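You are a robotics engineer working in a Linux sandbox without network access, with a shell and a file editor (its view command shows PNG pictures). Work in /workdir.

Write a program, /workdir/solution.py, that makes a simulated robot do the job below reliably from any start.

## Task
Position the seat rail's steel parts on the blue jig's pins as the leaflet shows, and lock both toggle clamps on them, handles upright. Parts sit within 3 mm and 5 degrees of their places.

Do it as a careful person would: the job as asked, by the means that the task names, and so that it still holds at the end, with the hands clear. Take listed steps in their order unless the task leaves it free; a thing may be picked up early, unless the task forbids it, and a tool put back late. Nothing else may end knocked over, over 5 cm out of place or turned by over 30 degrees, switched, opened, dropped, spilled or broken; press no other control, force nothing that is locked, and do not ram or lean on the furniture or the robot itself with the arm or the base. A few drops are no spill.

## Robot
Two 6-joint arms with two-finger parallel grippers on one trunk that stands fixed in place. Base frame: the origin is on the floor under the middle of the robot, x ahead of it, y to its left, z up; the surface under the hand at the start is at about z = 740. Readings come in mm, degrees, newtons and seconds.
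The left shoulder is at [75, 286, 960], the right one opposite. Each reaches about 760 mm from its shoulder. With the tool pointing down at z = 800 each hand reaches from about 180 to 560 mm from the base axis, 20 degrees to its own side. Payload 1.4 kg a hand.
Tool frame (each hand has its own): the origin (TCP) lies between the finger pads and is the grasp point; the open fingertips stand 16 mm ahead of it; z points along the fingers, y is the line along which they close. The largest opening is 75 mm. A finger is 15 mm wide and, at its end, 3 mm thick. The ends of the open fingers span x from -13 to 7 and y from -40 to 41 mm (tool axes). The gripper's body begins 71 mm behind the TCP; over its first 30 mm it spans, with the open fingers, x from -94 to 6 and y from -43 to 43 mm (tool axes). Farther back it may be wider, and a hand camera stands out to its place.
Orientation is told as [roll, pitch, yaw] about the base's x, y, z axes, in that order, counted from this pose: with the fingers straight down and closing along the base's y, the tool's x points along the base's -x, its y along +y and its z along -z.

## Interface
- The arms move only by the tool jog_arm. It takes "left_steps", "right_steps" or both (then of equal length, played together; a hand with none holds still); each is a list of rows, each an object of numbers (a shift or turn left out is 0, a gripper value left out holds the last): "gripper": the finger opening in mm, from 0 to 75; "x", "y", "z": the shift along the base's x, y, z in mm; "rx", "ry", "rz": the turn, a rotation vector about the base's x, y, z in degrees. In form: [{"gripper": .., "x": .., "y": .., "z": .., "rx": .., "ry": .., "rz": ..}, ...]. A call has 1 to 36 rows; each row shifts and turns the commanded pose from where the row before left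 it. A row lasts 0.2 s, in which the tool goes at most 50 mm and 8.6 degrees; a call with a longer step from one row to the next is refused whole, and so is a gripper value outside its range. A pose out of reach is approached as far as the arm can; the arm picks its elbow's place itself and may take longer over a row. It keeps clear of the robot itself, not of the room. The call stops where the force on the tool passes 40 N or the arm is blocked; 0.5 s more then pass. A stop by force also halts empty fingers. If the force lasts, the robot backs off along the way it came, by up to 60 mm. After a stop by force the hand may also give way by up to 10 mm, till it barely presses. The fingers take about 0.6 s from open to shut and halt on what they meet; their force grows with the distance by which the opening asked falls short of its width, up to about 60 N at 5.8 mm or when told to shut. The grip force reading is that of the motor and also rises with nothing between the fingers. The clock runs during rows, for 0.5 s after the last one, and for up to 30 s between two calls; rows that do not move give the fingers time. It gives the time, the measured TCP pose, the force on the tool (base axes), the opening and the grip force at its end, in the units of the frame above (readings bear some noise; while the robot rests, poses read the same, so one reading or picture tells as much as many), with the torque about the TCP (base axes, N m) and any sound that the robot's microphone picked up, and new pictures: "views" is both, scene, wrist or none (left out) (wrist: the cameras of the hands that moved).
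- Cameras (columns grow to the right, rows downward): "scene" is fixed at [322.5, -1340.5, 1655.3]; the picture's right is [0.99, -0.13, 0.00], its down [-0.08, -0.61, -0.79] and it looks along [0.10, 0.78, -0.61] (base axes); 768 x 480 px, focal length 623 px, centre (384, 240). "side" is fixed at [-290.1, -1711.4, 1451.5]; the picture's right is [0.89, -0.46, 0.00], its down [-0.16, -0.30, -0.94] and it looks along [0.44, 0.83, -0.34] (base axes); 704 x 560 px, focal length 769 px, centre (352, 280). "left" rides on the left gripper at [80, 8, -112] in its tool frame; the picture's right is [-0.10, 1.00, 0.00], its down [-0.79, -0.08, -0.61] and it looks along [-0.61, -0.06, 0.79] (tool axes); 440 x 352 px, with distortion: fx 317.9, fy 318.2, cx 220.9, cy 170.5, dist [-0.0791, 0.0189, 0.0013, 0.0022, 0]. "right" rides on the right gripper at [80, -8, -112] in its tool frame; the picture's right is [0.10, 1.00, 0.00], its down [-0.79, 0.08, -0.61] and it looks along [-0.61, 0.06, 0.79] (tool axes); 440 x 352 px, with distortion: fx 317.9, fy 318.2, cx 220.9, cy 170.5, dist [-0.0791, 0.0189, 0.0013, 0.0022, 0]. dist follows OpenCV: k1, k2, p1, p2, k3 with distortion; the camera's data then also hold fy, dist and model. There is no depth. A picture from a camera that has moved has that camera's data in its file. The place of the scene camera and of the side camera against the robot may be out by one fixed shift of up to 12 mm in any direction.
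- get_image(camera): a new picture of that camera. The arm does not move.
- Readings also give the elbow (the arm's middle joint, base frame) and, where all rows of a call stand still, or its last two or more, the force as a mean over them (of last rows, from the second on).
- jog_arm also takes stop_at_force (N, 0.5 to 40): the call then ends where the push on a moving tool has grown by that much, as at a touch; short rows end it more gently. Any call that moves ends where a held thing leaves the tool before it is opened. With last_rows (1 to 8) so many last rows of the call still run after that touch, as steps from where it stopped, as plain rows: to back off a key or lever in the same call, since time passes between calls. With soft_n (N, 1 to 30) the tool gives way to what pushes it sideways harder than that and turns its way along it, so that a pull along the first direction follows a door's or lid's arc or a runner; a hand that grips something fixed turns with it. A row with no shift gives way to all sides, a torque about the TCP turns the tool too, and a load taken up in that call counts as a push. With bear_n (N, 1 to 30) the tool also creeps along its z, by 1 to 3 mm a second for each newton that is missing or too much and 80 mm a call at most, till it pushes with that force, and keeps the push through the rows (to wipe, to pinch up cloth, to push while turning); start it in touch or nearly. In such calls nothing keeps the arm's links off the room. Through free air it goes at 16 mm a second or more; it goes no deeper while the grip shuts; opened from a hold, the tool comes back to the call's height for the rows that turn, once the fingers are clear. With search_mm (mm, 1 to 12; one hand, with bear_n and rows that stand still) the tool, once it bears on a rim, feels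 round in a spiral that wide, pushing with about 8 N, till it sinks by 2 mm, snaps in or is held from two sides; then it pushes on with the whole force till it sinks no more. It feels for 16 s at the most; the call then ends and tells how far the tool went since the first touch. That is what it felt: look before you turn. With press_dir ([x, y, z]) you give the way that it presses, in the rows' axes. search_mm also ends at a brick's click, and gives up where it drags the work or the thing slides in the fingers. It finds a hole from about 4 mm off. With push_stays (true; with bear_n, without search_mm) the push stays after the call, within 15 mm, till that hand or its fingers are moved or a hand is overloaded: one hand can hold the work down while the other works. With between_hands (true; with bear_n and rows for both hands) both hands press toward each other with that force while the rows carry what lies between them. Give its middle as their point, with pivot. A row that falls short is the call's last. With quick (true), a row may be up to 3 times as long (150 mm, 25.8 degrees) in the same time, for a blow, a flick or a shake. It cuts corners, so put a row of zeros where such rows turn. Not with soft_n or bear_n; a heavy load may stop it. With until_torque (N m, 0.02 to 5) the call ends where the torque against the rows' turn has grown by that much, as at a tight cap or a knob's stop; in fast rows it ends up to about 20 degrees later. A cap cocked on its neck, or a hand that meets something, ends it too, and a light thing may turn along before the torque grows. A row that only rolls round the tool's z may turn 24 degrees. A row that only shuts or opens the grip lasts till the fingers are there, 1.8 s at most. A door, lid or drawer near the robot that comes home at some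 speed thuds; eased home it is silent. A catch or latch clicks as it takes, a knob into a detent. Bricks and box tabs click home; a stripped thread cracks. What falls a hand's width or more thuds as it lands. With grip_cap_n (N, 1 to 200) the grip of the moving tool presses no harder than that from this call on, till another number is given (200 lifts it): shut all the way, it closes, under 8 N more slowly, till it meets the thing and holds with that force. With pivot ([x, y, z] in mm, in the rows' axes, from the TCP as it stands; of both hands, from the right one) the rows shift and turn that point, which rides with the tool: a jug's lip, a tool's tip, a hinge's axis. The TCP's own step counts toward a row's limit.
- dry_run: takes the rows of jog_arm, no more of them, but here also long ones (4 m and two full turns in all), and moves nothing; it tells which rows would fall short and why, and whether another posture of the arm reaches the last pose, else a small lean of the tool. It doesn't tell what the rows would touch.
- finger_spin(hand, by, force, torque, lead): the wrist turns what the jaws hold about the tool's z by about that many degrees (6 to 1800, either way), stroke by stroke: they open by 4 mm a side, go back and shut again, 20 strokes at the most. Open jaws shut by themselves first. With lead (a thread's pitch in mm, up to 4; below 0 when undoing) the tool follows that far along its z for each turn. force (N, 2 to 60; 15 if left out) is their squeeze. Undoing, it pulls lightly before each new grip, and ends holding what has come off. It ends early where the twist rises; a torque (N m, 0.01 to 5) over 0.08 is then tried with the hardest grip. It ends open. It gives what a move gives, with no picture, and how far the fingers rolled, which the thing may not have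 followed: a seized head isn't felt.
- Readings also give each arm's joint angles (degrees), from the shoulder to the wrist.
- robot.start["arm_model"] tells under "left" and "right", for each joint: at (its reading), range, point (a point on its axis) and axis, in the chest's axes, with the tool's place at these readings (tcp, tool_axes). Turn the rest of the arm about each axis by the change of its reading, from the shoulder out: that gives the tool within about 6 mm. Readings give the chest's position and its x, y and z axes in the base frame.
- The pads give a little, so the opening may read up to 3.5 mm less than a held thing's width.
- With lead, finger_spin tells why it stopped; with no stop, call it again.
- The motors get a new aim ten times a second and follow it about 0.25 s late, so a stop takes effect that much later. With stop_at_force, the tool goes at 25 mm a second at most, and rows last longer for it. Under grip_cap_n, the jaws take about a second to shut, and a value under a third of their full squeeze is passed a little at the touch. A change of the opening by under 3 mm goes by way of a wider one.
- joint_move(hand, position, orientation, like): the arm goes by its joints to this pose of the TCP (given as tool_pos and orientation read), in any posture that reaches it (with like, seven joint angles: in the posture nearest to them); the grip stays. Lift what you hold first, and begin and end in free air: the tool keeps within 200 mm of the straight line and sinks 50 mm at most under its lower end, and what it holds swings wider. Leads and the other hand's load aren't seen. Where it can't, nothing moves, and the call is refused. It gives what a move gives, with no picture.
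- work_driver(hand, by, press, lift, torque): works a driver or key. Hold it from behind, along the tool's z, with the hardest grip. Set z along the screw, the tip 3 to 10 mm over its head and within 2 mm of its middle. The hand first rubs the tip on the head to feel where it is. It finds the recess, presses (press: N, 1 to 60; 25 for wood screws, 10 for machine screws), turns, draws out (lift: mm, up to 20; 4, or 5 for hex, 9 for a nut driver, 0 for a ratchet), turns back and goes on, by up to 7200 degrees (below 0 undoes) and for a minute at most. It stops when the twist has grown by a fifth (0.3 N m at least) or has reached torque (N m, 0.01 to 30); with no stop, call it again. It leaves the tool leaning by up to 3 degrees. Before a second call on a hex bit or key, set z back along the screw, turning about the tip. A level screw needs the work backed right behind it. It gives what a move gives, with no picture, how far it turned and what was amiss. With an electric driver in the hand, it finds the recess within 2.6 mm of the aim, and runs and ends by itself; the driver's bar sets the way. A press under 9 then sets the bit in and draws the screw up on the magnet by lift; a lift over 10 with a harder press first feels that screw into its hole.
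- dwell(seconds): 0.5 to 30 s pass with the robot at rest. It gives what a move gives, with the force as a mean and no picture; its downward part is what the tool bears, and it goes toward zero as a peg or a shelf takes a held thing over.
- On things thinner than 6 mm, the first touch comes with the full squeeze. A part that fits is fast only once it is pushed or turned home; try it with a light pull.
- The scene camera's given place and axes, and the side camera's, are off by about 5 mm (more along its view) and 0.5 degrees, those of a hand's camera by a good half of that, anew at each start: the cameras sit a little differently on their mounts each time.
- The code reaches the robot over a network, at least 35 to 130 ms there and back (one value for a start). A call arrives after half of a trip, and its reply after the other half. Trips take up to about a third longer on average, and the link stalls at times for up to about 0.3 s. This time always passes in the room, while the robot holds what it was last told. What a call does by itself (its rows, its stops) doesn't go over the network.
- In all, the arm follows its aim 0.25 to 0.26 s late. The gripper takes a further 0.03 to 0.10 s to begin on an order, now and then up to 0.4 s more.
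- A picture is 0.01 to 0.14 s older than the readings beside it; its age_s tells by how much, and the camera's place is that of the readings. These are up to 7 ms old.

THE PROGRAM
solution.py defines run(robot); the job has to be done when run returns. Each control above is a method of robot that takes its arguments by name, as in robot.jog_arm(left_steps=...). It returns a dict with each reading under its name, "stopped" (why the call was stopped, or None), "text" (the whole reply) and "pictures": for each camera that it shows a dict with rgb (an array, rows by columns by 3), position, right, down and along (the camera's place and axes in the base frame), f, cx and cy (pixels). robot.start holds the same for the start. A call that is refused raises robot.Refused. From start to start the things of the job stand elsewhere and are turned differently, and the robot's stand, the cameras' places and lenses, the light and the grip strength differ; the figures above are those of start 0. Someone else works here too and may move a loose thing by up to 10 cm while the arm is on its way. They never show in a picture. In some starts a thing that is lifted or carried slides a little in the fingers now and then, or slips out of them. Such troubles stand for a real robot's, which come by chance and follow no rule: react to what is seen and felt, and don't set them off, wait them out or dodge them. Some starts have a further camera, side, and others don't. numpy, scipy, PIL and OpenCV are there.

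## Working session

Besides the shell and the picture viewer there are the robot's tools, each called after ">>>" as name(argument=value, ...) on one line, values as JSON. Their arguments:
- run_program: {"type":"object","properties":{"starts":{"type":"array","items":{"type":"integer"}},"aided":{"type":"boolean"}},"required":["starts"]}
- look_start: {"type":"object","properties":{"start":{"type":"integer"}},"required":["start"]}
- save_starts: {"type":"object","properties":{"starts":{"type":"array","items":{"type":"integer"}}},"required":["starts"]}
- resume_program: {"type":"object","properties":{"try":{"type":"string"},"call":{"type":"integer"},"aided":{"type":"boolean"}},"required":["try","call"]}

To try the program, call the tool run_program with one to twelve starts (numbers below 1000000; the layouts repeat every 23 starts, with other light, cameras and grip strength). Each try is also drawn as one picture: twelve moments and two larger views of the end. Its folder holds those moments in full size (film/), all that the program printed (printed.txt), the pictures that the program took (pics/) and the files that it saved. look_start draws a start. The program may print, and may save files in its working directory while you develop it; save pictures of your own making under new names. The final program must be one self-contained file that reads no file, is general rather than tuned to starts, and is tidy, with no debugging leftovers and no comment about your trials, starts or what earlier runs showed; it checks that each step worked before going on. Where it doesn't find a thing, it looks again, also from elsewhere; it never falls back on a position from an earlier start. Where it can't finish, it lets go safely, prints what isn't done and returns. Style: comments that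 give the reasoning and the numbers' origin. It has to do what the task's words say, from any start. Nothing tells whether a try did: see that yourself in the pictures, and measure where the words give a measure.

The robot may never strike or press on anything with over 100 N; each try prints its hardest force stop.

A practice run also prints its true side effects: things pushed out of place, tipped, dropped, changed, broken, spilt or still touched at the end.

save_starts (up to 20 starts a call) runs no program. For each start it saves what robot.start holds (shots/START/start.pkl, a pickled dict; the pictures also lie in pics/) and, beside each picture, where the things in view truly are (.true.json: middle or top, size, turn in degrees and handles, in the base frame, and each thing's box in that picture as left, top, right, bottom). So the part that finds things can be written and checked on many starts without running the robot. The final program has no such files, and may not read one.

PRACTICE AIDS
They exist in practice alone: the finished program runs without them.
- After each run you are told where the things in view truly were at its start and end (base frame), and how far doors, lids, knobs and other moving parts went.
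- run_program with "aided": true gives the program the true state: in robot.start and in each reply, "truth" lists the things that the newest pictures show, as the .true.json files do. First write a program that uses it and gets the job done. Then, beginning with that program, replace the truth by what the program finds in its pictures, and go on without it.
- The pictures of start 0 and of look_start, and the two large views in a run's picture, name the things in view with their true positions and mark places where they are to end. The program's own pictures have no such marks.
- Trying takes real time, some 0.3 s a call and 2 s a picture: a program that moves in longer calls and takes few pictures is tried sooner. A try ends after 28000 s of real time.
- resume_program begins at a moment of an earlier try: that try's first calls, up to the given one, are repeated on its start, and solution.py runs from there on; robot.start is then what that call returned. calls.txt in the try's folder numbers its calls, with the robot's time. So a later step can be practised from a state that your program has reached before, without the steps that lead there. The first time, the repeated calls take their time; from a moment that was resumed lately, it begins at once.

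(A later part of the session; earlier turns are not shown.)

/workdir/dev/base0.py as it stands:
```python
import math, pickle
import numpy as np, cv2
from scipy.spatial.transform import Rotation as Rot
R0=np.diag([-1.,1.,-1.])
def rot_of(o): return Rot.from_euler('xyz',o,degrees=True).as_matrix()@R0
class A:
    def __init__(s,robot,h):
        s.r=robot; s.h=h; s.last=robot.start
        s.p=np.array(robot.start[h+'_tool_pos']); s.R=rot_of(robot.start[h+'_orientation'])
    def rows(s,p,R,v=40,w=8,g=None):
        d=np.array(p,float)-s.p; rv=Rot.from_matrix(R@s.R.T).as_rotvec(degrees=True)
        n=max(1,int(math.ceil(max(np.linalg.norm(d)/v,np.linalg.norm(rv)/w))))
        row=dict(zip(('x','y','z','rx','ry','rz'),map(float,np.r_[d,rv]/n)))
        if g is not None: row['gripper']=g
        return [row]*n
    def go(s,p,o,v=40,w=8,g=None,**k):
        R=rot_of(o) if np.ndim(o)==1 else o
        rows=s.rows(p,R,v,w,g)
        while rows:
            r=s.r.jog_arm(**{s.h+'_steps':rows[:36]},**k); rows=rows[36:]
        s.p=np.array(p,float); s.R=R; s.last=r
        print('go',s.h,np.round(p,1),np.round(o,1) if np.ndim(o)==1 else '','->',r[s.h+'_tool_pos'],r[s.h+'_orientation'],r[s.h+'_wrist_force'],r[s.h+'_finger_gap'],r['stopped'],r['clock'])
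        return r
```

```bash
cd /workdir; cut -c1-170 runs/005_start3/printed.txt | head -32; python3 - <<'E'
import pickle,cv2,numpy as np
log=pickle.load(open('/workdir/runs/005_start3/log.pkl','rb'))
print(len(log))
for i,r in enumerate(log):
    if 'out of reach' in r['text']: print(i,[l for l in r['text'].split('\n') if 'reach' in l][0][:230])
ims=[list(r['pictures'].values())[0]['rgb'][::-1,::-1,::-1].copy() for r in log]
for i,im in enumerate(ims): cv2.putText(im,str(i),(5,20),0,.7,(0,255,255),2)
cv2.imwrite('/workdir/tmp/m.jpg',np.vstack([np.hstack(ims[i*4:i*4+4]) for i in range(4)]),[1,92])
E
```

```text
go left [ 250  300 1000] [0 0 0] -> [250.8, 298.4, 1001.1] [0.2, 0.7, 1.8] [1.9, 0.0, 1.3] 75.3 None 2.0
go right [ 440 -200 1000] [0 0 0] -> [414.4, -220.8, 1000.6] [0.9, -3.1, 0.8] [-3.6, -1.5, -3.3] 75.2 None 3.2
go right [ 500 -200  980] [0 0 0] -> [426.4, -219.6, 998.5] [1.0, -4.0, 0.5] [-4.8, -0.7, -0.9] 75.2 None 4.0
go right [ 510 -200  900] [0 0 0] -> [421.3, -220.1, 927.2] [0.4, -0.6, 0.5] [-0.7, 0.0, 0.1] 75.2 None 5.3
go right [ 510 -200  860] [  0 -10   0] -> [414.2, -223.2, 871.8] [0.3, -6.5, 0.4] [4.0, 0.2, -0.4] 75.2 None 6.3
go right [ 500 -200  860] [  0 -30   0] -> [404.7, -222.8, 869.9] [-0.2, -26.7, 1.0] [2.8, 0.5, -1.3] 75.2 None 7.5
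go right [ 470 -200  850] [  0 -50   0] -> [374.4, -223.6, 853.3] [-1.0, -45.9, 1.7] [2.5, -0.5, -1.3] 75.2 None 8.7
go right [ 420 -200  840] [  0 -50   0] -> [333.5, -221.1, 851.5] [-1.0, -48.8, 2.2] [1.4, -0.2, 0.6] 75.2 None 9.8
go right [ 420 -290  850] [  0 -50   0] -> [340.1, -314.5, 868.8] [-0.2, -51.3, -2.1] [2.5, -0.9, -0.4] 75.2 None 11.0
go right [ 420 -370  870] [  0 -50   0] -> [336.7, -397.2, 889.2] [-1.3, -51.5, -1.0] [-1.7, 2.6, -0.5] 75.2 None 12.2
go right [ 420 -420  880] [  0 -50   0] -> [335.7, -444.3, 898.6] [-1.5, -51.0, -0.4] [-0.5, 1.3, -0.6] 75.2 None 13.2
go right [ 440 -380  950] [  0 -30   0] -> [366.2, -401.4, 973.5] [-0.8, -34.9, 2.2] [-2.4, 1.1, -0.5] 75.2 None 14.4
go right [ 500 -380  970] [0 0 0] -> [425.2, -403.1, 985.0] [0.3, -4.0, 0.7] [-2.5, 0.4, -1.7] 75.2 None 15.8
go right [ 482 -260  980] [  0   0 -60] -> [398.0, -282.3, 991.6] [-0.4, 0.7, -57.4] [3.0, -0.2, 0.4] 75.2 None 18.0
go right [ 482 -260  900] [  0   0 -80] -> [391.8, -278.5, 912.3] [-2.3, 0.7, -77.5] [3.4, -0.3, 0.5] 75.2 None 19.3
go right [ 482 -200  880] [  0   0 -80] -> [399.1, -221.7, 899.5] [0.3, 0.0, -78.2] [0.9, 1.6, 1.1] 75.2 None 20.3
go right [ 482 -200  980] [0 0 0] -> [399.1, -221.1, 998.5] [0.5, -1.7, -2.2] [-3.3, -0.9, -1.7] 75.2 None 23.1
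go right [ 482 -170  900] [ 0  0 80] -> [395.9, -195.1, 908.4] [1.6, 0.8, 77.7] [3.6, 0.2, -0.3] 75.2 None 25.9
go right [ 482 -170  980] [ 0  0 80] -> [407.2, -190.1, 988.9] [-1.1, -1.1, 79.5] [0.4, -0.2, -0.4] 75.2 None 26.9
go right [ 440 -100  960] [  0 -30   0] -> [353.9, -120.9, 971.5] [-0.9, -28.5, 3.2] [2.2, 0.8, 0.2] 75.2 None 29.7
go right [ 420 -100  860] [  0 -50   0] -> [323.0, -128.7, 866.4] [-3.5, -45.9, 4.0] [-0.2, 0.0, -0.4] 75.2 None 31.0
go right [420 -30 880] [  0 -50  10] -> [339.4, -51.4, 901.7] [2.4, -52.1, 7.2] [-0.7, -2.2, 1.8] 75.2 None 32.0
go right [ 376 -215  900] [0 0 0] -> [294.0, -237.5, 916.3] [-0.6, -2.7, -1.2] [-2.1, -1.3, -0.2] 75.2 None 34.0
go right [ 376 -215  830] [  0   0 -70] -> [290.8, -236.0, 849.4] [0.0, -0.8, -67.4] [0.5, 0.4, 0.7] 75.2 None 36.4
go right [ 376 -215  810] [0 0 0] -> [287.1, -238.1, 828.3] [-0.4, -0.5, -2.2] [-2.7, 0.2, 0.7] 75.2 None 38.8
go right [ 376 -215  830] [ 0  0 70] -> [294.5, -236.8, 844.3] [-0.2, -0.1, 67.7] [2.5, 0.5, -0.9] 75.2 None 41.2
go right [ 376 -215  920] [0 0 0] -> [291.0, -236.9, 927.4] [-0.2, 0.5, 2.4] [0.5, -0.4, -1.5] 75.2 None 43.7
go right [ 285 -310  810] [  0   0 -70] -> [207.9, -322.0, 838.0] [-0.8, -0.1, -61.5] [1.8, 0.7, -0.2] 75.2 None 46.1
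go right [ 285 -310  810] [0 0 0] -> [205.5, -321.1, 836.9] [-0.6, -0.2, -39.8] [-2.7, 0.4, 0.1] 75.2 None 47.5
go right [ 285 -310  810] [ 0  0 70] -> [205.4, -321.3, 836.9] [-0.6, -0.2, -39.4] [-1.8, 0.4, 0.7] 75.2 None 48.4
go right [ 285 -310  920] [0 0 0] -> [210.2, -320.9, 942.0] [-0.3, -0.7, -106.0] [0.6, 0.4, -1.0] 75.2 None 50.8
go right [ 355 -324  810] [  0   0 -70] -> [241.0, -331.0, 903.2] [0.5, -0.5, -137.8] [-0.2, 0.2, 1.1] 75.2 None 52.4
46
0 right hand out of reach, approached as far as the arm can: row 3 (row 3: joint 4 at its end (1 is at the shoulder); short by 40.0 mm and 0.0 degrees)
1 right hand out of reach, approached as far as the arm can: row 1 (row 1: joint 4 at its end (1 is at the shoulder); short by 22.0 mm and 0.0 degrees)
25 right hand out of reach, approached as far as the arm can: row 9 (row 9: the arm would meet the robot's body; short by 18.0 mm and 7.0 degrees)
26 right hand out of reach, approached as far as the arm can: row 4 (row 4: the arm would meet the robot's body; short by 0.0 mm and 7.0 degrees)
27 right hand out of reach, approached as far as the arm can: row 1 (row 1: the arm would meet the robot's body; short by 1.0 mm and 8.0 degrees)
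28 right hand out of reach, approached as far as the arm can: row 5 (row 5: joint 6 at its end (1 is at the shoulder); short by 14.0 mm and 7.0 degrees)
37 right hand out of reach, approached as far as the arm can: row 6 (row 6: the arm would meet the robot's body; short by 31.0 mm and 7.0 degrees)
```

View /workdir/tmp/m.jpg

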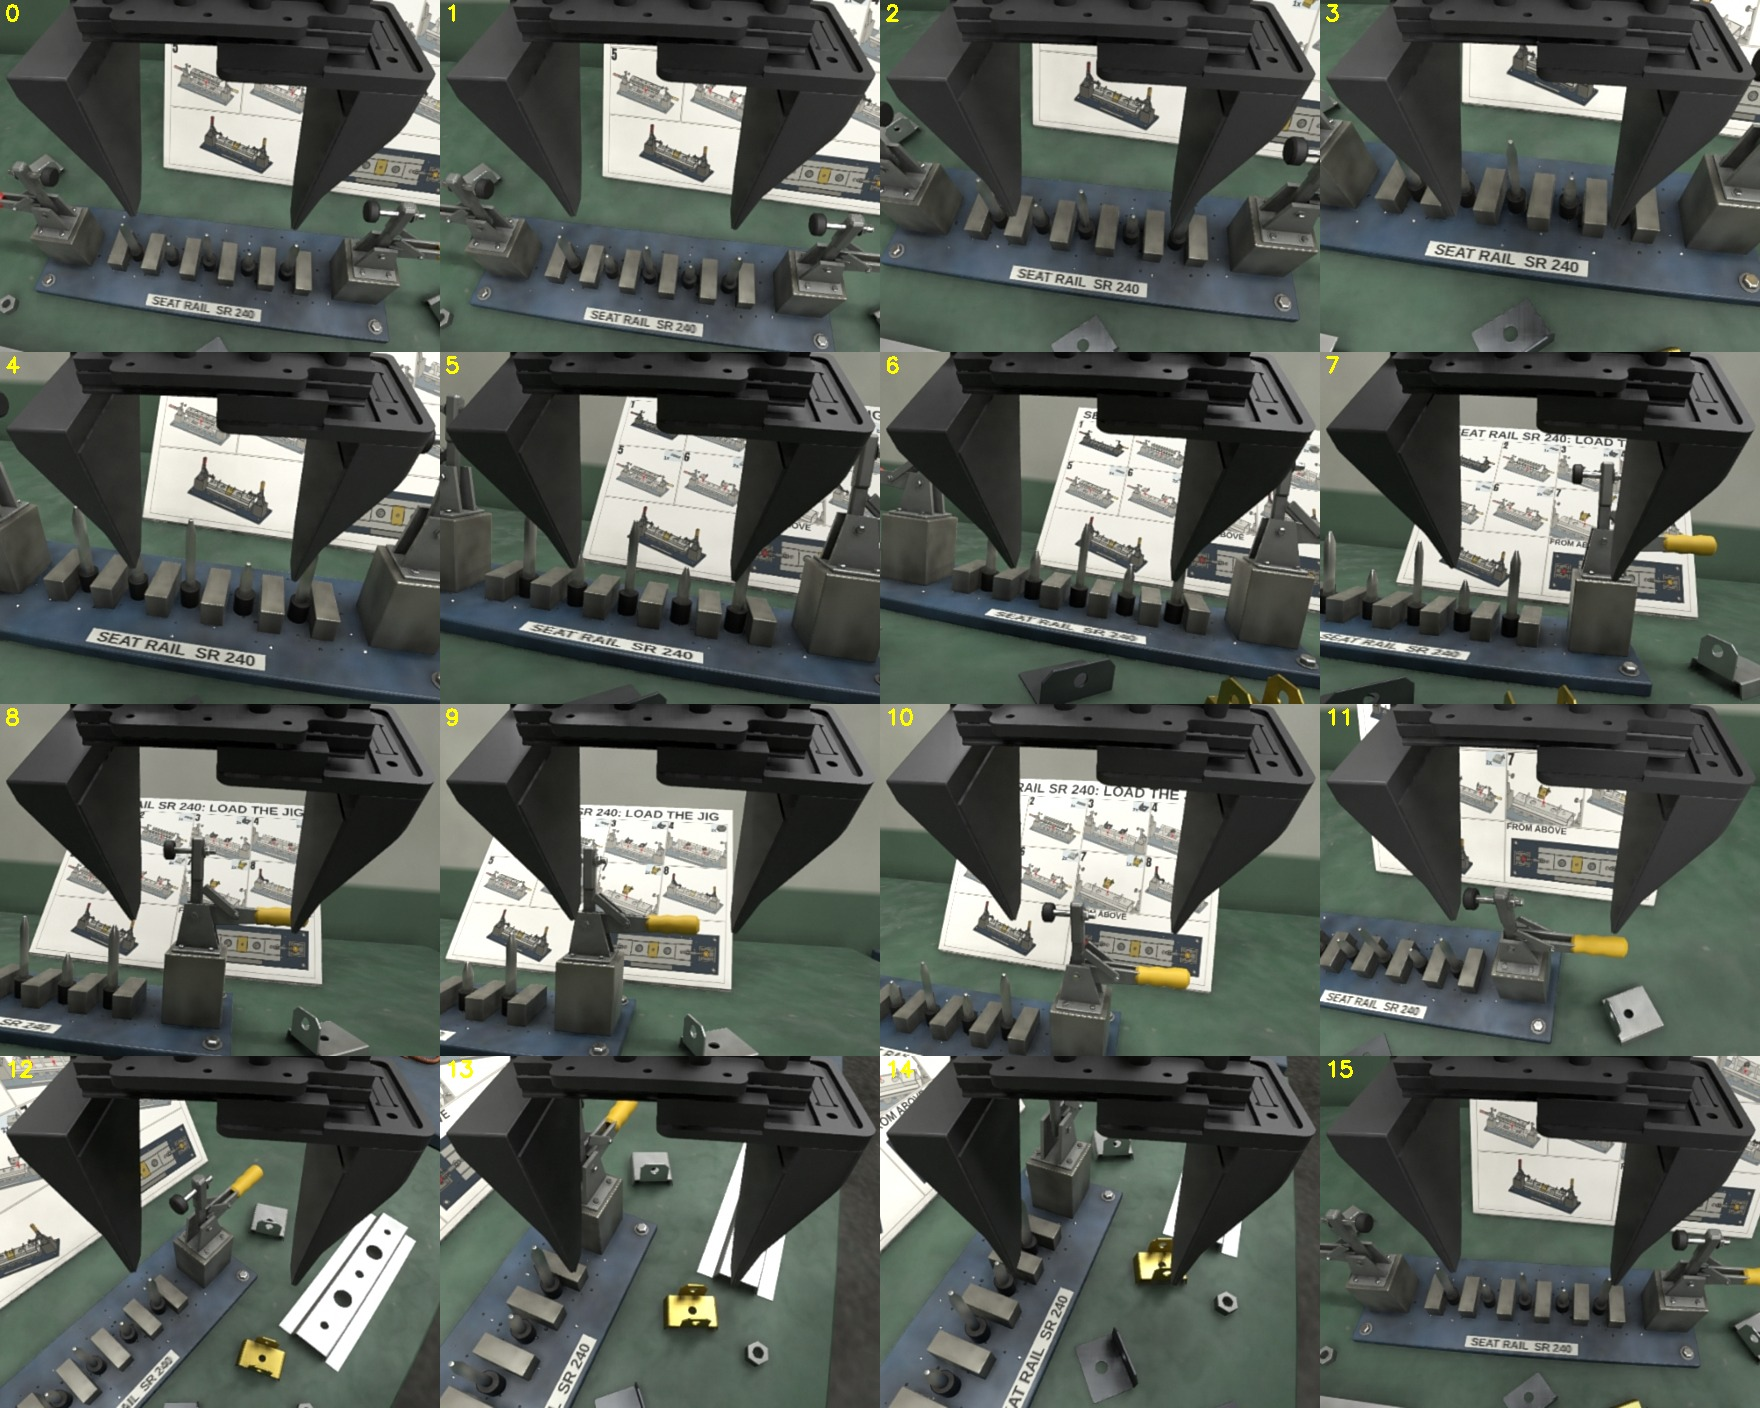

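```bash
cd /workdir; cat > tmp/k.py <<'E'
import pickle,numpy as np,sys
sys.path.insert(0,'dev')
from base0 import *
for s in (0,3,5,20):
  d=pickle.load(open(f'shots/{s}/start.pkl','rb'))
  for h in ('left','right'):
    m=d['arm_model'][h]; P=np.array(m['point']); Ax=np.array(m['axis']); q=np.array(m['at']); T=np.array(m['tool_axes']); tcp=np.array(m['tcp'])
    W=P[5]+Ax[5]*((P[6]-P[5])@Ax[5])
    u=P[1]-P[0];u[2]=0
    L1=P[3]-P[1];L2=P[4]-P[3];L3=W-P[4]
    e=np.cross(Ax[1],[0,0,1.])
    ang=lambda v: np.degrees(np.arctan2(v@e,v[2]))
    print(s,h,P[0],np.linalg.norm(u).round(2),[np.linalg.norm(x).round(2) for x in (L1,L2,L3)],np.round([ang(L1)-q[1],ang(L2)-q[1]-q[3],(ang(L3)-q[1]-q[3]-q[4]+180)%360-180],2),(T@(tcp-W)).round(2),(T@Ax[6]).round(3), (W-P[0])@Ax[1])
E
python3 tmp/k.py; python3 - <<'E'
import pickle,cv2,numpy as np
log=pickle.load(open('/workdir/runs/005_start3/log.pkl','rb'))
ims=[list(r['pictures'].values())[0]['rgb'][::-1,::-1,::-1].copy() for r in log]
for i,im in enumerate(ims): cv2.putText(im,str(i),(5,20),0,.7,(0,255,255),2)
ims=[ims[i] for i in (16,22,23,24,25,26,30,36,40,41,42,43)]
cv2.imwrite('/workdir/tmp/m.jpg',np.vstack([np.hstack(ims[i*4:i*4+4]) for i in range(3)]),[1,92])
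E
```

```text
0 left [ 60.  300.  -40.9] 20.02 [np.float64(264.03), np.float64(252.2), np.float64(74.04)] [ -0.   -13.77   0.  ] [4.3980e+01 2.0000e-02 1.6632e+02] [ 0. -0. -1.] -0.003350000000028692
0 right [  60.  -300.   -40.9] 20.03 [np.float64(263.98), np.float64(252.29), np.float64(73.96)] [-1.000e-02 -1.375e+01 -0.000e+00] [ 4.4020e+01 -3.0000e-02  1.6627e+02] [0. 0. 1.] 0.048170000000010066
3 left [ 60.  300.  -40.9] 20.01 [np.float64(264.0), np.float64(252.2), np.float64(74.07)] [-0.000e+00 -1.377e+01 -1.000e-02] [ 4.4040e+01 -1.0000e-02  1.6628e+02] [ 0. -0. -1.] 0.04327312795162225
3 right [  60.  -300.   -40.9] 20.02 [np.float64(264.01), np.float64(252.27), np.float64(74.05)] [ -0.   -13.76   0.03] [4.4010e+01 1.0000e-02 1.6632e+02] [ 0. -0.  1.] 0.02510999999999156
5 left [ 60.  300.  -40.9] 20.03 [np.float64(263.99), np.float64(252.23), np.float64(74.05)] [-1.000e-02 -1.377e+01 -2.000e-02] [ 43.97   0.   166.26] [-0. -0. -1.] -0.008410000000010331
5 right [  60.  -300.   -40.9] 20.0 [np.float64(263.95), np.float64(252.3), np.float64(74.03)] [ -0.   -13.78   0.06] [ 4.4000e+01 -1.0000e-02  1.6634e+02] [-0. -0.  1.] -0.0010499999999918908
20 left [ 60.  300.  -40.9] 19.96 [np.float64(263.98), np.float64(252.27), np.float64(73.99)] [ 1.000e-02 -1.376e+01  0.000e+00] [ 4.4000e+01 -1.0000e-02  1.6625e+02] [ 0.  0. -1.] -0.042849999999998355
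20 right [  60.  -300.   -40.9] 19.95 [np.float64(263.99), np.float64(252.28), np.float64(74.04)] [ 1.000e-02 -1.376e+01  4.000e-02] [ 4.396e+01 -6.000e-02  1.663e+02] [ 0. -0.  1.] 0.02897601440701523
```

View /workdir/tmp/m.jpg

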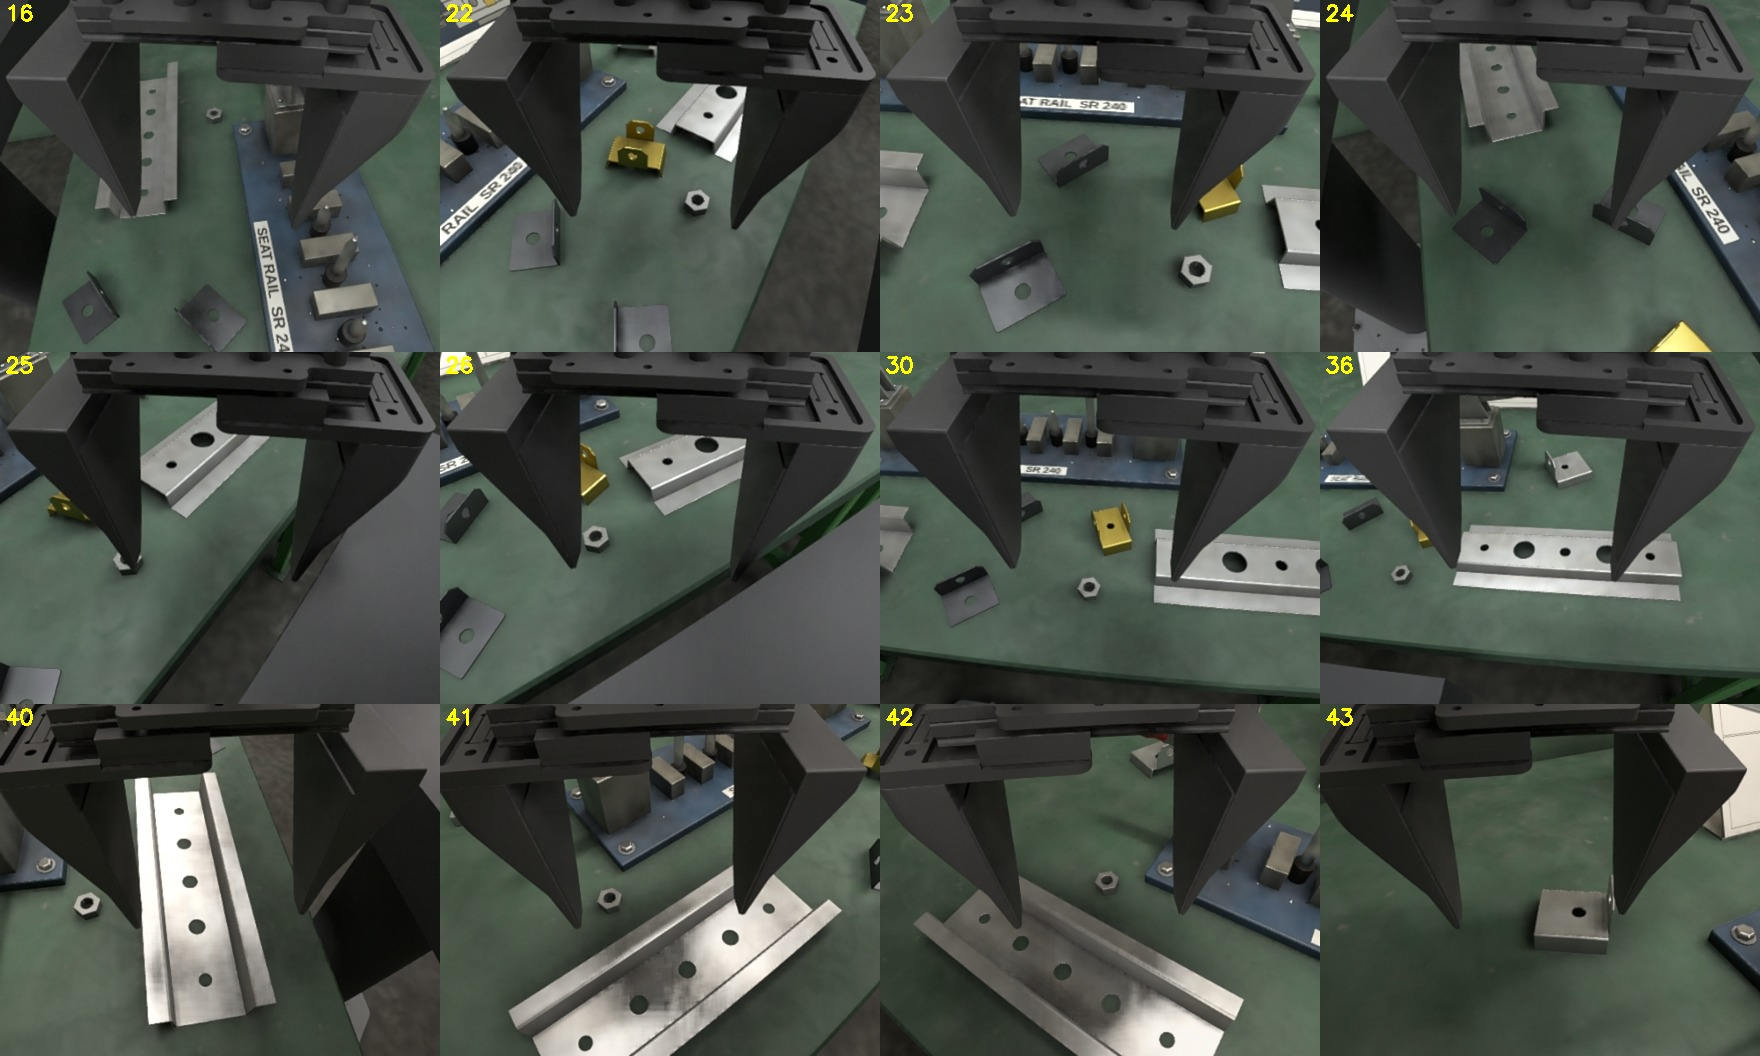

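```bash
cd /workdir; cat > dev/kin.py <<'E'
import math
import numpy as np, cv2
from scipy.spatial.transform import Rotation as Rot
R0=np.diag([-1.,1.,-1.])
SIDE={'right':1.0,'left':-1.0}
Q_MIN=np.array([-148.,-88,2,-88,2,-118]); Q_MAX=np.array([173.,118,175,88,178,118])
def rx(a):
    c,s=math.cos(math.radians(a)),math.sin(math.radians(a)); return np.array([[1,0,0],[0,c,-s],[0,s,c]])
def ry(a):
    c,s=math.cos(math.radians(a)),math.sin(math.radians(a)); return np.array([[c,0,s],[0,1,0],[-s,0,c]])
def rz(a):
    c,s=math.cos(math.radians(a)),math.sin(math.radians(a)); return np.array([[c,-s,0],[s,c,0],[0,0,1]])
def pose(R=None,p=(0,0,0)):
    T=np.eye(4); T[:3,3]=p
    if R is not None: T[:3,:3]=R
    return T
def inv(T): return pose(T[:3,:3].T,-T[:3,:3].T@T[:3,3])
def rot_of(o): return Rot.from_euler('xyz',o,degrees=True).as_matrix()@R0
def eul(R): return Rot.from_matrix(R[:3,:3]@R0).as_euler('xyz',degrees=True)
def rotvec(R): return np.degrees(cv2.Rodrigues(np.ascontiguousarray(R[:3,:3]))[0].ravel())
def fk(h,q):
    s=SIDE[h]; A=rz(s*q[0]); a1=math.radians(q[1]); a2=math.radians(q[1]+q[2]-13.76); a3=math.radians(q[1]+q[2]+q[3])
    r=20+264*math.sin(a1)+252.24*math.sin(a2)+74*math.sin(a3); z=264*math.cos(a1)+252.24*math.cos(a2)+74*math.cos(a3)
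    R=A@ry(q[1]+q[2]+q[3]-180)@rx(-s*(q[4]-90))@R0@rz(s*q[5])
    return pose(R,np.array([60,-300*s,960.])+A@[r,0,z]+R@[44,0,166.3])
def ik(h,T):
    s=SIDE[h]; R=T[:3,:3]; W=T[:3,3]-R@[44,0,166.3]-[60,-300*s,960]
    az=math.degrees(math.atan2(W[1],W[0])); M=rz(-az)@R@R0
    b=math.degrees(math.asin(max(-1,min(1,-M[1,2])))); a=math.degrees(math.atan2(M[0,2],M[2,2])); c=math.degrees(math.atan2(M[1,0],M[1,1]))
    phi=a+180
    r=math.hypot(W[0],W[1])-20-74*math.sin(math.radians(phi)); z=W[2]-74*math.cos(math.radians(phi))
    k=(r*r+z*z-264**2-252.24**2)/(2*264*252.24)
    if abs(k)>1: return None
    e=math.acos(k); q1=math.degrees(math.atan2(r,z)-math.atan2(252.24*math.sin(e),264+252.24*k)); q2=math.degrees(e)+13.76
    return np.array([s*az,q1,q2,phi-q1-q2,90-s*b,-s*c])
def jq(r,h): return np.delete(np.array(r[h+'_joint angles'],float),2)
def tool(r,h): return pose(rot_of(r[h+'_orientation']),r[h+'_tool_pos'])
E
cat > tmp/k.py <<'E'
import pickle,numpy as np,sys
sys.path.insert(0,'dev')
from kin import *
np.set_printoptions(precision=2,suppress=True,linewidth=160)
log=pickle.load(open('/workdir/runs/005_start3/log.pkl','rb'))
for r in log[::5]+log[-6:]:
    h,p,o=r['cmd']; q=jq(r,h); T=tool(r,h)
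    F=fk(h,q); print(h,F[:3,3]-T[:3,3],rotvec(F[:3,:3]@T[:3,:3].T),ik(h,T)-q, ik(h,pose(rot_of(o),p))-q if h=='left' else '')
log=pickle.load(open('/workdir/runs/004_start3/log.pkl','rb'))
i=0
for z,x in ((1000,560),(930,580),(880,570)):
    for y in (-170,-270,-370,-470):
        p=[x+30 if z<990 else x+90,y,max(z,935)];o=[0,-45 if z>900 else -25,0]; r=log[i]; i+=1
        q=ik('right',pose(rot_of(o),p)); print(jq(r,'right'),None if q is None else q-jq(r,'right'), 'reach' in r['text'])
E
python3 tmp/k.py
```

```text
right [-0.15 -0.07 -0.29] [-0.05  0.1  -0.02] [-0.   -0.07  0.02 -0.07 -0.03 -0.02] 
right [0.08 0.03 0.11] [-0.01 -0.11 -0.  ] [-0.03  0.03 -0.08  0.15 -0.05  0.01] 
right [ 0.09  0.06 -0.04] [ 0.03 -0.01 -0.01] [-0.   -0.01 -0.    0.02  0.02 -0.03] 
right [ 0.02 -0.29  0.2 ] [ 0.02 -0.03 -0.11] [ 0.06  0.04 -0.   -0.    0.01 -0.05] 
right [-0.32  0.06 -0.1 ] [ 0.07 -0.06  0.05] [-0.05  0.07 -0.15  0.18 -0.    0.  ] 
right [ 0.23 -0.05  0.05] [-0.06 -0.05  0.  ] [-0.05  0.03  0.01  0.03 -0.04 -0.04] 
right [ 0.1  -0.    0.08] [ 0.01 -0.06 -0.1 ] [ 0.03  0.04 -0.    0.02  0.02 -0.07] 
right [-0.12  0.18  0.14] [ 0.08 -0.02  0.  ] [ 0.04 -0.01  0.03 -0.08  0.06  0.04] 
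left [-0.07  0.13  0.14] [ 0.03 -0.01  0.  ] [-0.01  0.03 -0.01 -0.03 -0.03 -0.01] [ 0.25  1.06 -1.12 -0.63  0.4  -1.75]
left [-0.24  0.12 -0.31] [0.06 0.08 0.1 ] [-0.03 -0.01  0.01 -0.09 -0.13 -0.05] [-0.44 -1.8   0.41 -2.4  -0.62 -0.42]
left [-0.07  0.13  0.14] [ 0.03 -0.01  0.  ] [-0.01  0.03 -0.01 -0.03 -0.03 -0.01] [ 0.25  1.06 -1.12 -0.63  0.4  -1.75]
left [ 0.12  0.29 -0.29] [0.   0.06 0.  ] [ 0.06 -0.04 -0.02  0.01  0.05  0.06] [-0.07  1.09 -0.78  0.69  0.5   2.13]
left [-0.2  -0.26  0.09] [-0.04 -0.01 -0.01] [-0.03  0.02 -0.02  0.03  0.02 -0.03] [0.36 0.52 0.27 0.21 0.5  2.36]
left [-0.1  -0.32  0.18] [-0.   -0.03 -0.09] [-0.04  0.04 -0.05  0.03  0.01  0.05] [-0.35  1.04 -2.   -0.74 -0.95 -1.68]
left [ 0.17  0.75 -0.22] [ 0.03 -0.02  0.04] [ 0.07  0.   -0.07  0.07 -0.01  0.05] [-0.3  -1.55  1.26 -3.71 -0.58 -0.52]
left [-0.24  0.12 -0.31] [0.06 0.08 0.1 ] [-0.03 -0.01  0.01 -0.09 -0.13 -0.05] [-0.44 -1.8   0.41 -2.4  -0.62 -0.42]
[14.4 49.7 36.2 46.8 99.1  9.6] [ 0.08  2.98 -4.05  4.29  1.08  0.75] False
[ 3.2 46.3 46.5 44.4 93.9  3.6] [ 0.21 -1.63  0.39 -0.9  -1.49 -1.19] False
[-8.1 46.  46.  43.6 86.  -4.4] [ 0.19  0.37 -2.16  1.47 -1.59 -1.21] False
[-17.8  57.6  20.9  55.2  79.1 -11.6] None True
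[ 17.3  39.3  71.3  26.6 100.3  11. ] [-1.63 -1.99  2.67 -1.79  0.71  0.22] False
[ 4.9 34.9 80.3 21.8 95.   4.7] [-1.2  -1.83  0.7  -0.81 -2.38 -2.08] False
[-7.2 34.7 80.9 21.3 86.6 -3.8] [-1.39 -0.58 -1.62  0.62 -2.66 -2.3 ] False
[-19.   37.5  72.6  24.6  78.4 -12.4] [-1.14  3.11 -4.28  3.27 -2.49 -2.14] False
[15.2 62.6 18.5 69.7 95.2 12.2] None True
[ 3.7 53.4 40.5 62.7 93.   4.8] [-0.33  0.48 -3.39  1.35 -1.58 -1.75] False
[-7.4 53.4 40.8 61.5 88.2 -5.2] [-0.42  2.9  -8.27  4.88 -1.5  -1.9 ] False
[-15.   62.9  18.2  72.   84.7 -12.5] None True
```

```bash
cd /workdir; cat > dev/base1.py <<'E'
import pickle
np.set_printoptions(precision=2,suppress=True,linewidth=170)
class A:
    def __init__(s,robot,h):
        s.r=robot; s.h=h; s.last=robot.start; s.T=tool(robot.start,h)
    def play(s,Ts,g=None,**k):
        rows=[]
        for T in Ts:
            row=dict(zip(('x','y','z','rx','ry','rz'),map(float,np.r_[T[:3,3]-s.T[:3,3],rotvec(T[:3,:3]@s.T[:3,:3].T)])))
            if g is not None: row['gripper']=g
            rows.append(row); s.T=T
        while rows:
            kk=k if len(rows)<=36 else {a:b for a,b in k.items() if a!='views'}
            r=s.r.jog_arm(**{s.h+'_steps':rows[:36]},**kk); rows=rows[36:]
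            if 'out of reach' in r['text'] or r['stopped']: print('!!',r['stopped'],[l for l in r['text'].split('\n') if 'reach' in l])
        s.last=r; return r
    def path(s,T,v=40,w=7):
        q0=ik(s.h,s.T); q1=ik(s.h,T)
        n=1
        while True:
            Ts=[fk(s.h,q0+(q1-q0)*i/n) for i in range(n+1)]
            if all(np.linalg.norm(a[:3,3]-b[:3,3])<=v and np.linalg.norm(rotvec(a[:3,:3]@b[:3,:3].T))<=w for a,b in zip(Ts,Ts[1:])): return Ts[1:]
            n+=1
    def go(s,p,o,v=40,w=7,g=None,hold=0,**k):
        T=pose(rot_of(o),p); q=ik(s.h,T)
        if q is None or (q<Q_MIN+2).any() or (q>Q_MAX-2).any(): print('unreachable',p,o,q); return None
        return s.play(s.path(T,v,w)+[T]*hold,g,**k)
E
cat dev/kin.py dev/base1.py > solution.py; cat >> solution.py <<'E'
def run(robot):
    a=A(robot,'right'); h='right'
    r=a.go([400,-250,900],[0,-15,0]); q0=ik(h,a.T)
    print('arrive',jq(r,h)-q0)
    for i in range(3): print('dwell',jq(robot.dwell(seconds=1),h)-q0)
    out=[]
    for d in list(np.arange(0.5,4.1,0.5))+list(np.arange(3.5,-4.1,-0.5))+list(np.arange(-3.5,0.1,0.5)):
        r=a.play([fk(h,q0+d*np.array([.5,.5,1,1,1,1]))]); print('ramp',d,ik(h,tool(r,h))-q0,r['right_wrist_force'],r['right_moment'])
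    for amp in (1,2,3):
      for sg in (1,-1):
        a.play(a.path(fk(h,q0+sg*np.array([3,3,3,-3,3,3]))))
        Ts=a.path(fk(h,q0))
        for k in range(12):
            T=fk(h,q0+amp*(1-k/12)*(-1)**k*np.array([.4,.6,-1,.8,.8,1])); Ts+=[T]
        r=a.play(Ts+[fk(h,q0)]); print('dither',amp,sg,ik(h,tool(r,h))-q0)
E
```

```text
(no output)
```

>>> run_program(starts=[3])

```text
start 3: the program ran to its end; ended at 58 s after 48 calls; force stops 0; side effects: none; picture: runs/006_start3/film.png
truly, at the start (base frame, mm): deep rail channel middle [313.0, 16.0, 753.0], turned -91.0 degrees; shallow closing panel middle [319.0, -491.0, 748.0], turned -91.0 degrees; dark bulkhead middle [376.0, -215.0, 751.0], turned -139.0 degrees; weld nut middle [285.0, -310.0, 745.0], turned -166.0 degrees; seat bracket middle [596.0, 82.0, 759.0], turned 61.0 degrees; dark bulkhead middle [266.0, -196.0, 751.0], turned 35.0 degrees; weld nut middle [400.0, 31.0, 745.0], turned -17.0 degrees; seat bracket middle [460.0, -486.0, 759.0], turned -63.0 degrees; belt bracket middle [355.0, -324.0, 757.0], turned -69.0 degrees; yellow toggle clamp arm middle [482.0, -359.0, 891.0], turned to 88.0 degrees (shut -3.0, open 91.0); red toggle clamp arm middle [482.0, -41.0, 891.0], turned to 88.0 degrees (shut -3.0, open 91.0); red toggle clamp middle [482.0, 23.0, 851.0], turned to 88.0 degrees (shut 0.0, open 88.0); yellow toggle clamp middle [482.0, -423.0, 851.0], turned to 88.0 degrees (shut 0.0, open 88.0); leaflet middle [717.0, -317.0, 873.0], turned -93.0 degrees
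truly, at the end (base frame, mm): deep rail channel middle [313.0, 16.0, 753.0], turned -91.0 degrees; shallow closing panel middle [319.0, -491.0, 748.0], turned -91.0 degrees; dark bulkhead middle [376.0, -215.0, 751.0], turned -139.0 degrees; weld nut middle [285.0, -310.0, 745.0], turned -166.0 degrees; seat bracket middle [596.0, 82.0, 759.0], turned 61.0 degrees; dark bulkhead middle [266.0, -196.0, 751.0], turned 35.0 degrees; weld nut middle [400.0, 31.0, 745.0], turned -17.0 degrees; seat bracket middle [460.0, -486.0, 759.0], turned -63.0 degrees; belt bracket middle [355.0, -324.0, 757.0], turned -69.0 degrees; yellow toggle clamp arm middle [482.0, -359.0, 891.0], turned to 88.0 degrees (shut -3.0, open 91.0); yellow toggle clamp middle [482.0, -423.0, 851.0], turned to 88.0 degrees (shut 0.0, open 88.0); red toggle clamp arm middle [482.0, -41.0, 891.0], turned to 88.0 degrees (shut -3.0, open 91.0); red toggle clamp middle [482.0, 23.0, 851.0], turned to 88.0 degrees (shut 0.0, open 88.0); leaflet middle [717.0, -317.0, 873.0], turned -93.0 degrees
truly, parts that move: yellow toggle clamp arm turns from -3 (shut) to 91 (open) degrees: 88 at the start, 88 to 88 on the way, 88 at the end; red toggle clamp arm turns from -3 (shut) to 91 (open) degrees: 88 at the start, 88 to 88 on the way, 88 at the end; red toggle clamp turns from 0 (shut) to 88 (open) degrees: 88 at the start, 88 to 88 on the way, 88 at the end; yellow toggle clamp turns from 0 (shut) to 88 (open) degrees: 88 at the start, 88 to 88 on the way, 88 at the end
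33 2.61 2.42 2.13 2.25] [-0.7, 0.5, 0.5] [0.02, 0.02, 0.03]
ramp 3.5 [1.42 0.85 2.81 2.94 2.68 2.7 ] [0.4, -0.5, 1.6] [0.04, -0.03, 0.03]
ramp 4.0 [1.7  1.03 3.12 3.84 3.22 3.43] [-0.4, -0.7, 1.5] [0.07, -0.02, 0.07]
ramp 3.5 [1.65 1.   3.15 3.83 3.23 3.47] [-0.9, -0.2, 0.9] [-0.01, 0.02, 0.0]
ramp 3.0 [1.56 1.05 3.09 3.62 3.17 3.48] [-1.1, -0.3, 0.6] [0.01, 0.01, -0.04]
ramp 2.5 [1.35 1.   3.05 2.93 2.95 2.95] [-0.4, 0.4, -1.0] [-0.03, 0.02, -0.03]
ramp 2.0 [1.36 0.94 2.93 2.38 2.89 2.93] [-1.4, -0.2, -0.7] [0.0, 0.03, -0.05]
ramp 1.5 [1.22 0.98 2.24 1.94 2.17 2.26] [-2.3, -0.6, 0.0] [-0.04, 0.01, -0.05]
ramp 1.0 [0.95 0.93 1.15 1.89 1.82 1.95] [-0.9, 0.5, -1.0] [-0.04, 0.02, -0.03]
ramp 0.5 [0.48 0.9  0.86 1.35 1.08 1.07] [-0.2, 0.2, 0.8] [0.02, 0.03, -0.03]
ramp 0.0 [0.27 0.9  0.58 0.77 0.76 0.83] [-0.6, 0.9, -0.4] [-0.04, 0.04, -0.05]
ramp -0.5 [ 0.17  0.89  0.38 -0.12  0.31  0.31] [0.0, 1.2, -1.0] [-0.03, 0.02, -0.04]
ramp -1.0 [-0.15  0.69 -0.01 -0.51 -0.24 -0.43] [-0.5, 0.3, -1.6] [-0.06, 0.04, -0.04]
ramp -1.5 [-0.51  0.72 -1.1  -0.61 -0.69 -0.82] [1.0, 1.2, -0.1] [-0.01, 0.03, -0.05]
ramp -2.0 [-0.71  0.44 -1.38 -1.14 -1.43 -1.43] [-0.4, 0.2, -1.5] [-0.03, 0.01, -0.03]
ramp -2.5 [-0.83  0.3  -1.98 -1.53 -1.64 -1.59] [1.0, 0.7, -1.7] [-0.01, 0.03, -0.03]
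ramp -3.0 [-1.25 -0.15 -2.31 -2.31 -2.31 -2.32] [0.5, 0.3, -1.3] [-0.04, 0.05, -0.04]
ramp -3.5 [-1.4  -0.3  -2.81 -2.68 -2.66 -2.77] [-0.4, 0.3, -2.0] [-0.05, 0.01, -0.09]
ramp -4.0 [-1.53 -0.23 -3.57 -3.01 -3.07 -3.31] [-0.5, 0.3, -1.3] [-0.02, 0.06, -0.02]
ramp -3.5 [-1.58 -0.48 -3.52 -3.32 -3.24 -3.37] [1.7, 0.5, -0.7] [0.01, -0.02, -0.01]
ramp -3.0 [-1.34 -0.43 -3.56 -3.23 -3.1  -3.24] [3.0, 0.5, 0.5] [0.0, -0.02, 0.06]
ramp -2.5 [-1.25 -0.39 -3.16 -2.96 -2.92 -2.85] [1.0, -0.4, 0.3] [0.0, 0.0, 0.04]
ramp -2.0 [-1.07 -0.42 -2.67 -2.7  -2.41 -2.38] [1.3, -0.1, 0.6] [0.02, -0.01, 0.04]
ramp -1.5 [-1.03 -0.43 -2.3  -2.24 -2.25 -2.22] [1.6, -0.2, 0.0] [0.05, -0.04, 0.02]
ramp -1.0 [-0.83 -0.41 -1.92 -1.49 -1.7  -1.7 ] [1.4, -1.4, 1.1] [0.0, 0.01, 0.05]
ramp -0.5 [-0.6  -0.36 -1.17 -1.23 -1.13 -1.06] [0.1, 0.3, 1.4] [0.04, -0.01, 0.05]
ramp 0.0 [-0.27 -0.35 -0.99 -0.38 -0.76 -0.7 ] [0.2, -0.4, 0.0] [0.05, -0.03, 0.05]
dither 1 1 [ 0.24  1.08  0.27 -0.56  0.5   0.46]
dither 1 -1 [ 0.15 -0.79 -0.3   0.34 -0.27 -0.27]
dither 2 1 [ 0.17  0.97 -0.13  0.02  0.33  0.2 ]
dither 2 -1 [ 0.25 -0.16 -0.11  0.36 -0.07  0.15]
dither 3 1 [0.03 0.83 0.   0.11 0.18 0.06]
dither 3 -1 [0.2  0.19 0.17 0.05 0.07 0.12]
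```

```bash
cd /workdir; cat $(ls -d runs/*|tail -1)/printed.txt
```

```text
arrive [-0.38 -0.74 -0.52  2.51 -0.86 -0.6 ]
dwell [-0.28 -0.74 -0.22  0.31 -0.66 -0.6 ]
dwell [-0.28 -0.74 -0.22  0.31 -0.66 -0.6 ]
dwell [-0.28 -0.74 -0.22  0.31 -0.66 -0.6 ]
ramp 0.5 [ 0.01 -0.77  0.24  0.24  0.02 -0.1 ] [-0.3, 0.0, 1.3] [0.03, 0.0, 0.04]
ramp 1.0 [ 0.07 -0.66  0.53  0.35  0.11  0.18] [-0.2, 0.2, 1.0] [0.01, -0.03, 0.02]
ramp 1.5 [ 0.55 -0.2   0.87  0.81  1.03  0.98] [0.7, -0.4, 1.1] [0.03, -0.02, 0.03]
ramp 2.0 [0.8  0.22 1.18 1.55 1.35 1.28] [-0.4, 0.4, 0.3] [0.05, 0.0, -0.01]
ramp 2.5 [0.9  0.23 1.97 1.95 1.68 1.9 ] [-0.6, -0.3, 0.6] [0.04, 0.01, 0.05]
ramp 3.0 [1.11 0.33 2.61 2.42 2.13 2.25] [-0.7, 0.5, 0.5] [0.02, 0.02, 0.03]
ramp 3.5 [1.42 0.85 2.81 2.94 2.68 2.7 ] [0.4, -0.5, 1.6] [0.04, -0.03, 0.03]
ramp 4.0 [1.7  1.03 3.12 3.84 3.22 3.43] [-0.4, -0.7, 1.5] [0.07, -0.02, 0.07]
ramp 3.5 [1.65 1.   3.15 3.83 3.23 3.47] [-0.9, -0.2, 0.9] [-0.01, 0.02, 0.0]
ramp 3.0 [1.56 1.05 3.09 3.62 3.17 3.48] [-1.1, -0.3, 0.6] [0.01, 0.01, -0.04]
ramp 2.5 [1.35 1.   3.05 2.93 2.95 2.95] [-0.4, 0.4, -1.0] [-0.03, 0.02, -0.03]
ramp 2.0 [1.36 0.94 2.93 2.38 2.89 2.93] [-1.4, -0.2, -0.7] [0.0, 0.03, -0.05]
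ramp 1.5 [1.22 0.98 2.24 1.94 2.17 2.26] [-2.3, -0.6, 0.0] [-0.04, 0.01, -0.05]
ramp 1.0 [0.95 0.93 1.15 1.89 1.82 1.95] [-0.9, 0.5, -1.0] [-0.04, 0.02, -0.03]
ramp 0.5 [0.48 0.9  0.86 1.35 1.08 1.07] [-0.2, 0.2, 0.8] [0.02, 0.03, -0.03]
ramp 0.0 [0.27 0.9  0.58 0.77 0.76 0.83] [-0.6, 0.9, -0.4] [-0.04, 0.04, -0.05]
ramp -0.5 [ 0.17  0.89  0.38 -0.12  0.31  0.31] [0.0, 1.2, -1.0] [-0.03, 0.02, -0.04]
ramp -1.0 [-0.15  0.69 -0.01 -0.51 -0.24 -0.43] [-0.5, 0.3, -1.6] [-0.06, 0.04, -0.04]
ramp -1.5 [-0.51  0.72 -1.1  -0.61 -0.69 -0.82] [1.0, 1.2, -0.1] [-0.01, 0.03, -0.05]
ramp -2.0 [-0.71  0.44 -1.38 -1.14 -1.43 -1.43] [-0.4, 0.2, -1.5] [-0.03, 0.01, -0.03]
ramp -2.5 [-0.83  0.3  -1.98 -1.53 -1.64 -1.59] [1.0, 0.7, -1.7] [-0.01, 0.03, -0.03]
ramp -3.0 [-1.25 -0.15 -2.31 -2.31 -2.31 -2.32] [0.5, 0.3, -1.3] [-0.04, 0.05, -0.04]
ramp -3.5 [-1.4  -0.3  -2.81 -2.68 -2.66 -2.77] [-0.4, 0.3, -2.0] [-0.05, 0.01, -0.09]
ramp -4.0 [-1.53 -0.23 -3.57 -3.01 -3.07 -3.31] [-0.5, 0.3, -1.3] [-0.02, 0.06, -0.02]
ramp -3.5 [-1.58 -0.48 -3.52 -3.32 -3.24 -3.37] [1.7, 0.5, -0.7] [0.01, -0.02, -0.01]
ramp -3.0 [-1.34 -0.43 -3.56 -3.23 -3.1  -3.24] [3.0, 0.5, 0.5] [0.0, -0.02, 0.06]
ramp -2.5 [-1.25 -0.39 -3.16 -2.96 -2.92 -2.85] [1.0, -0.4, 0.3] [0.0, 0.0, 0.04]
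ramp -2.0 [-1.07 -0.42 -2.67 -2.7  -2.41 -2.38] [1.3, -0.1, 0.6] [0.02, -0.01, 0.04]
ramp -1.5 [-1.03 -0.43 -2.3  -2.24 -2.25 -2.22] [1.6, -0.2, 0.0] [0.05, -0.04, 0.02]
ramp -1.0 [-0.83 -0.41 -1.92 -1.49 -1.7  -1.7 ] [1.4, -1.4, 1.1] [0.0, 0.01, 0.05]
ramp -0.5 [-0.6  -0.36 -1.17 -1.23 -1.13 -1.06] [0.1, 0.3, 1.4] [0.04, -0.01, 0.05]
ramp 0.0 [-0.27 -0.35 -0.99 -0.38 -0.76 -0.7 ] [0.2, -0.4, 0.0] [0.05, -0.03, 0.05]
dither 1 1 [ 0.24  1.08  0.27 -0.56  0.5   0.46]
dither 1 -1 [ 0.15 -0.79 -0.3   0.34 -0.27 -0.27]
dither 2 1 [ 0.17  0.97 -0.13  0.02  0.33  0.2 ]
dither 2 -1 [ 0.25 -0.16 -0.11  0.36 -0.07  0.15]
dither 3 1 [0.03 0.83 0.   0.11 0.18 0.06]
dither 3 -1 [0.2  0.19 0.17 0.05 0.07 0.12]
```

```bash
cd /workdir; cat dev/kin.py dev/base1.py > solution.py; cat >> solution.py <<'E'
def run(robot):
    a=A(robot,'right'); b=A(robot,'left')
    log=[]
    b.go([250,330,980],[0,0,0])
    def look(p,o,h=a,tag='jig',g=None):
        r=h.go(p,o,views='wrist',hold=4,g=g)
        if r: r['hand']=h.h; r['tag']=tag; r['cmd']=h.T.copy(); log.append(r)
    for h,y in ((a,-300),(b,300)):
        for g in (75,50,25,10,0,75):
            look([500,y,1200],[0,-75,0],h,'grip',g)
    b.go([250,330,980],[0,0,0])
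    look([480,-200,970],[0,-5,0])
    look([520,-200,920],[0,-5,0])
    look([500,-200,860],[0,-5,0])
    look([490,-245,850],[0,0,0])
    look([490,-155,850],[0,-5,0])
    look([500,-200,860],[0,-30,0])
    look([470,-200,850],[0,-50,0])
    look([400,-200,830],[0,-60,0])
    look([420,-290,850],[0,-50,0])
    look([430,-370,900],[0,-55,0])
    look([430,-370,960],[0,-30,0])
    look([540,-380,980],[0,-20,0])
    look([482,-260,970],[0,0,-60])
    look([482,-260,900],[0,0,-80])
    look([482,-230,870],[0,0,-80])
    look([440,-200,960],[0,0,0])
    look([460,-170,900],[0,0,80])
    look([460,-170,970],[0,0,80])
    look([440,-100,960],[0,-30,0])
    look([420,-100,860],[0,-50,0])
    look([420,-30,900],[0,-50,10])
    look([376,-215,900],[0,0,0])
    for x,y,t in ((376,-215,'bulk'),(355,-324,'belt')):
        for yaw in (-60,0,60):
            look([x,y,790+(8 if t=='belt' else 0)],[0,0,yaw],tag=t)
        look([x-15,y,800],[0,-20,0],tag=t)
        a.go([x,y,860],[0,0,0])
    for yaw in (-20,0,30): look([285,-310,775],[0,0,yaw],tag='nut')
    a.go([300,-400,860],[0,0,0])
    for yaw in (-70,0,45): look([319,-491,810],[0,0,yaw],tag='panel')
    look([330,-410,790],[0,0,-80],tag='panel')
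    a.go([380,-490,860],[0,0,-30])
    for o in ([0,0,-70],[0,-20,-30],[0,0,0]): look([450,-490,802],o,tag='seat')
    a.go([380,-500,860],[0,0,0]); a.go([300,-400,960],[0,0,0])
    b.go([300,150,900],[0,0,0])
    for yaw in (-100,-60,0): look([313,30,810],[0,0,yaw],b,'chan')
    look([313,140,790],[0,-15,-90],b,'chan')
    look([300,120,800],[0,-30,-50],b,'chan')
    b.go([400,110,900],[0,-10,0])
    for o in ([0,-20,-20],[0,-35,10],[0,-50,-30]): look([585,90,805],o,b,'seat')
    b.go([450,130,980],[0,-20,0])
    for p,o in (([480,-40,980],[0,-20,-30]),([470,-100,960],[0,-30,-50]),([430,-20,960],[0,-40,0]),([450,30,970],[0,-20,-70])): look(p,o,b)
    pickle.dump(log,open('log.pkl','wb'))
E
```

```text
(no output)
```

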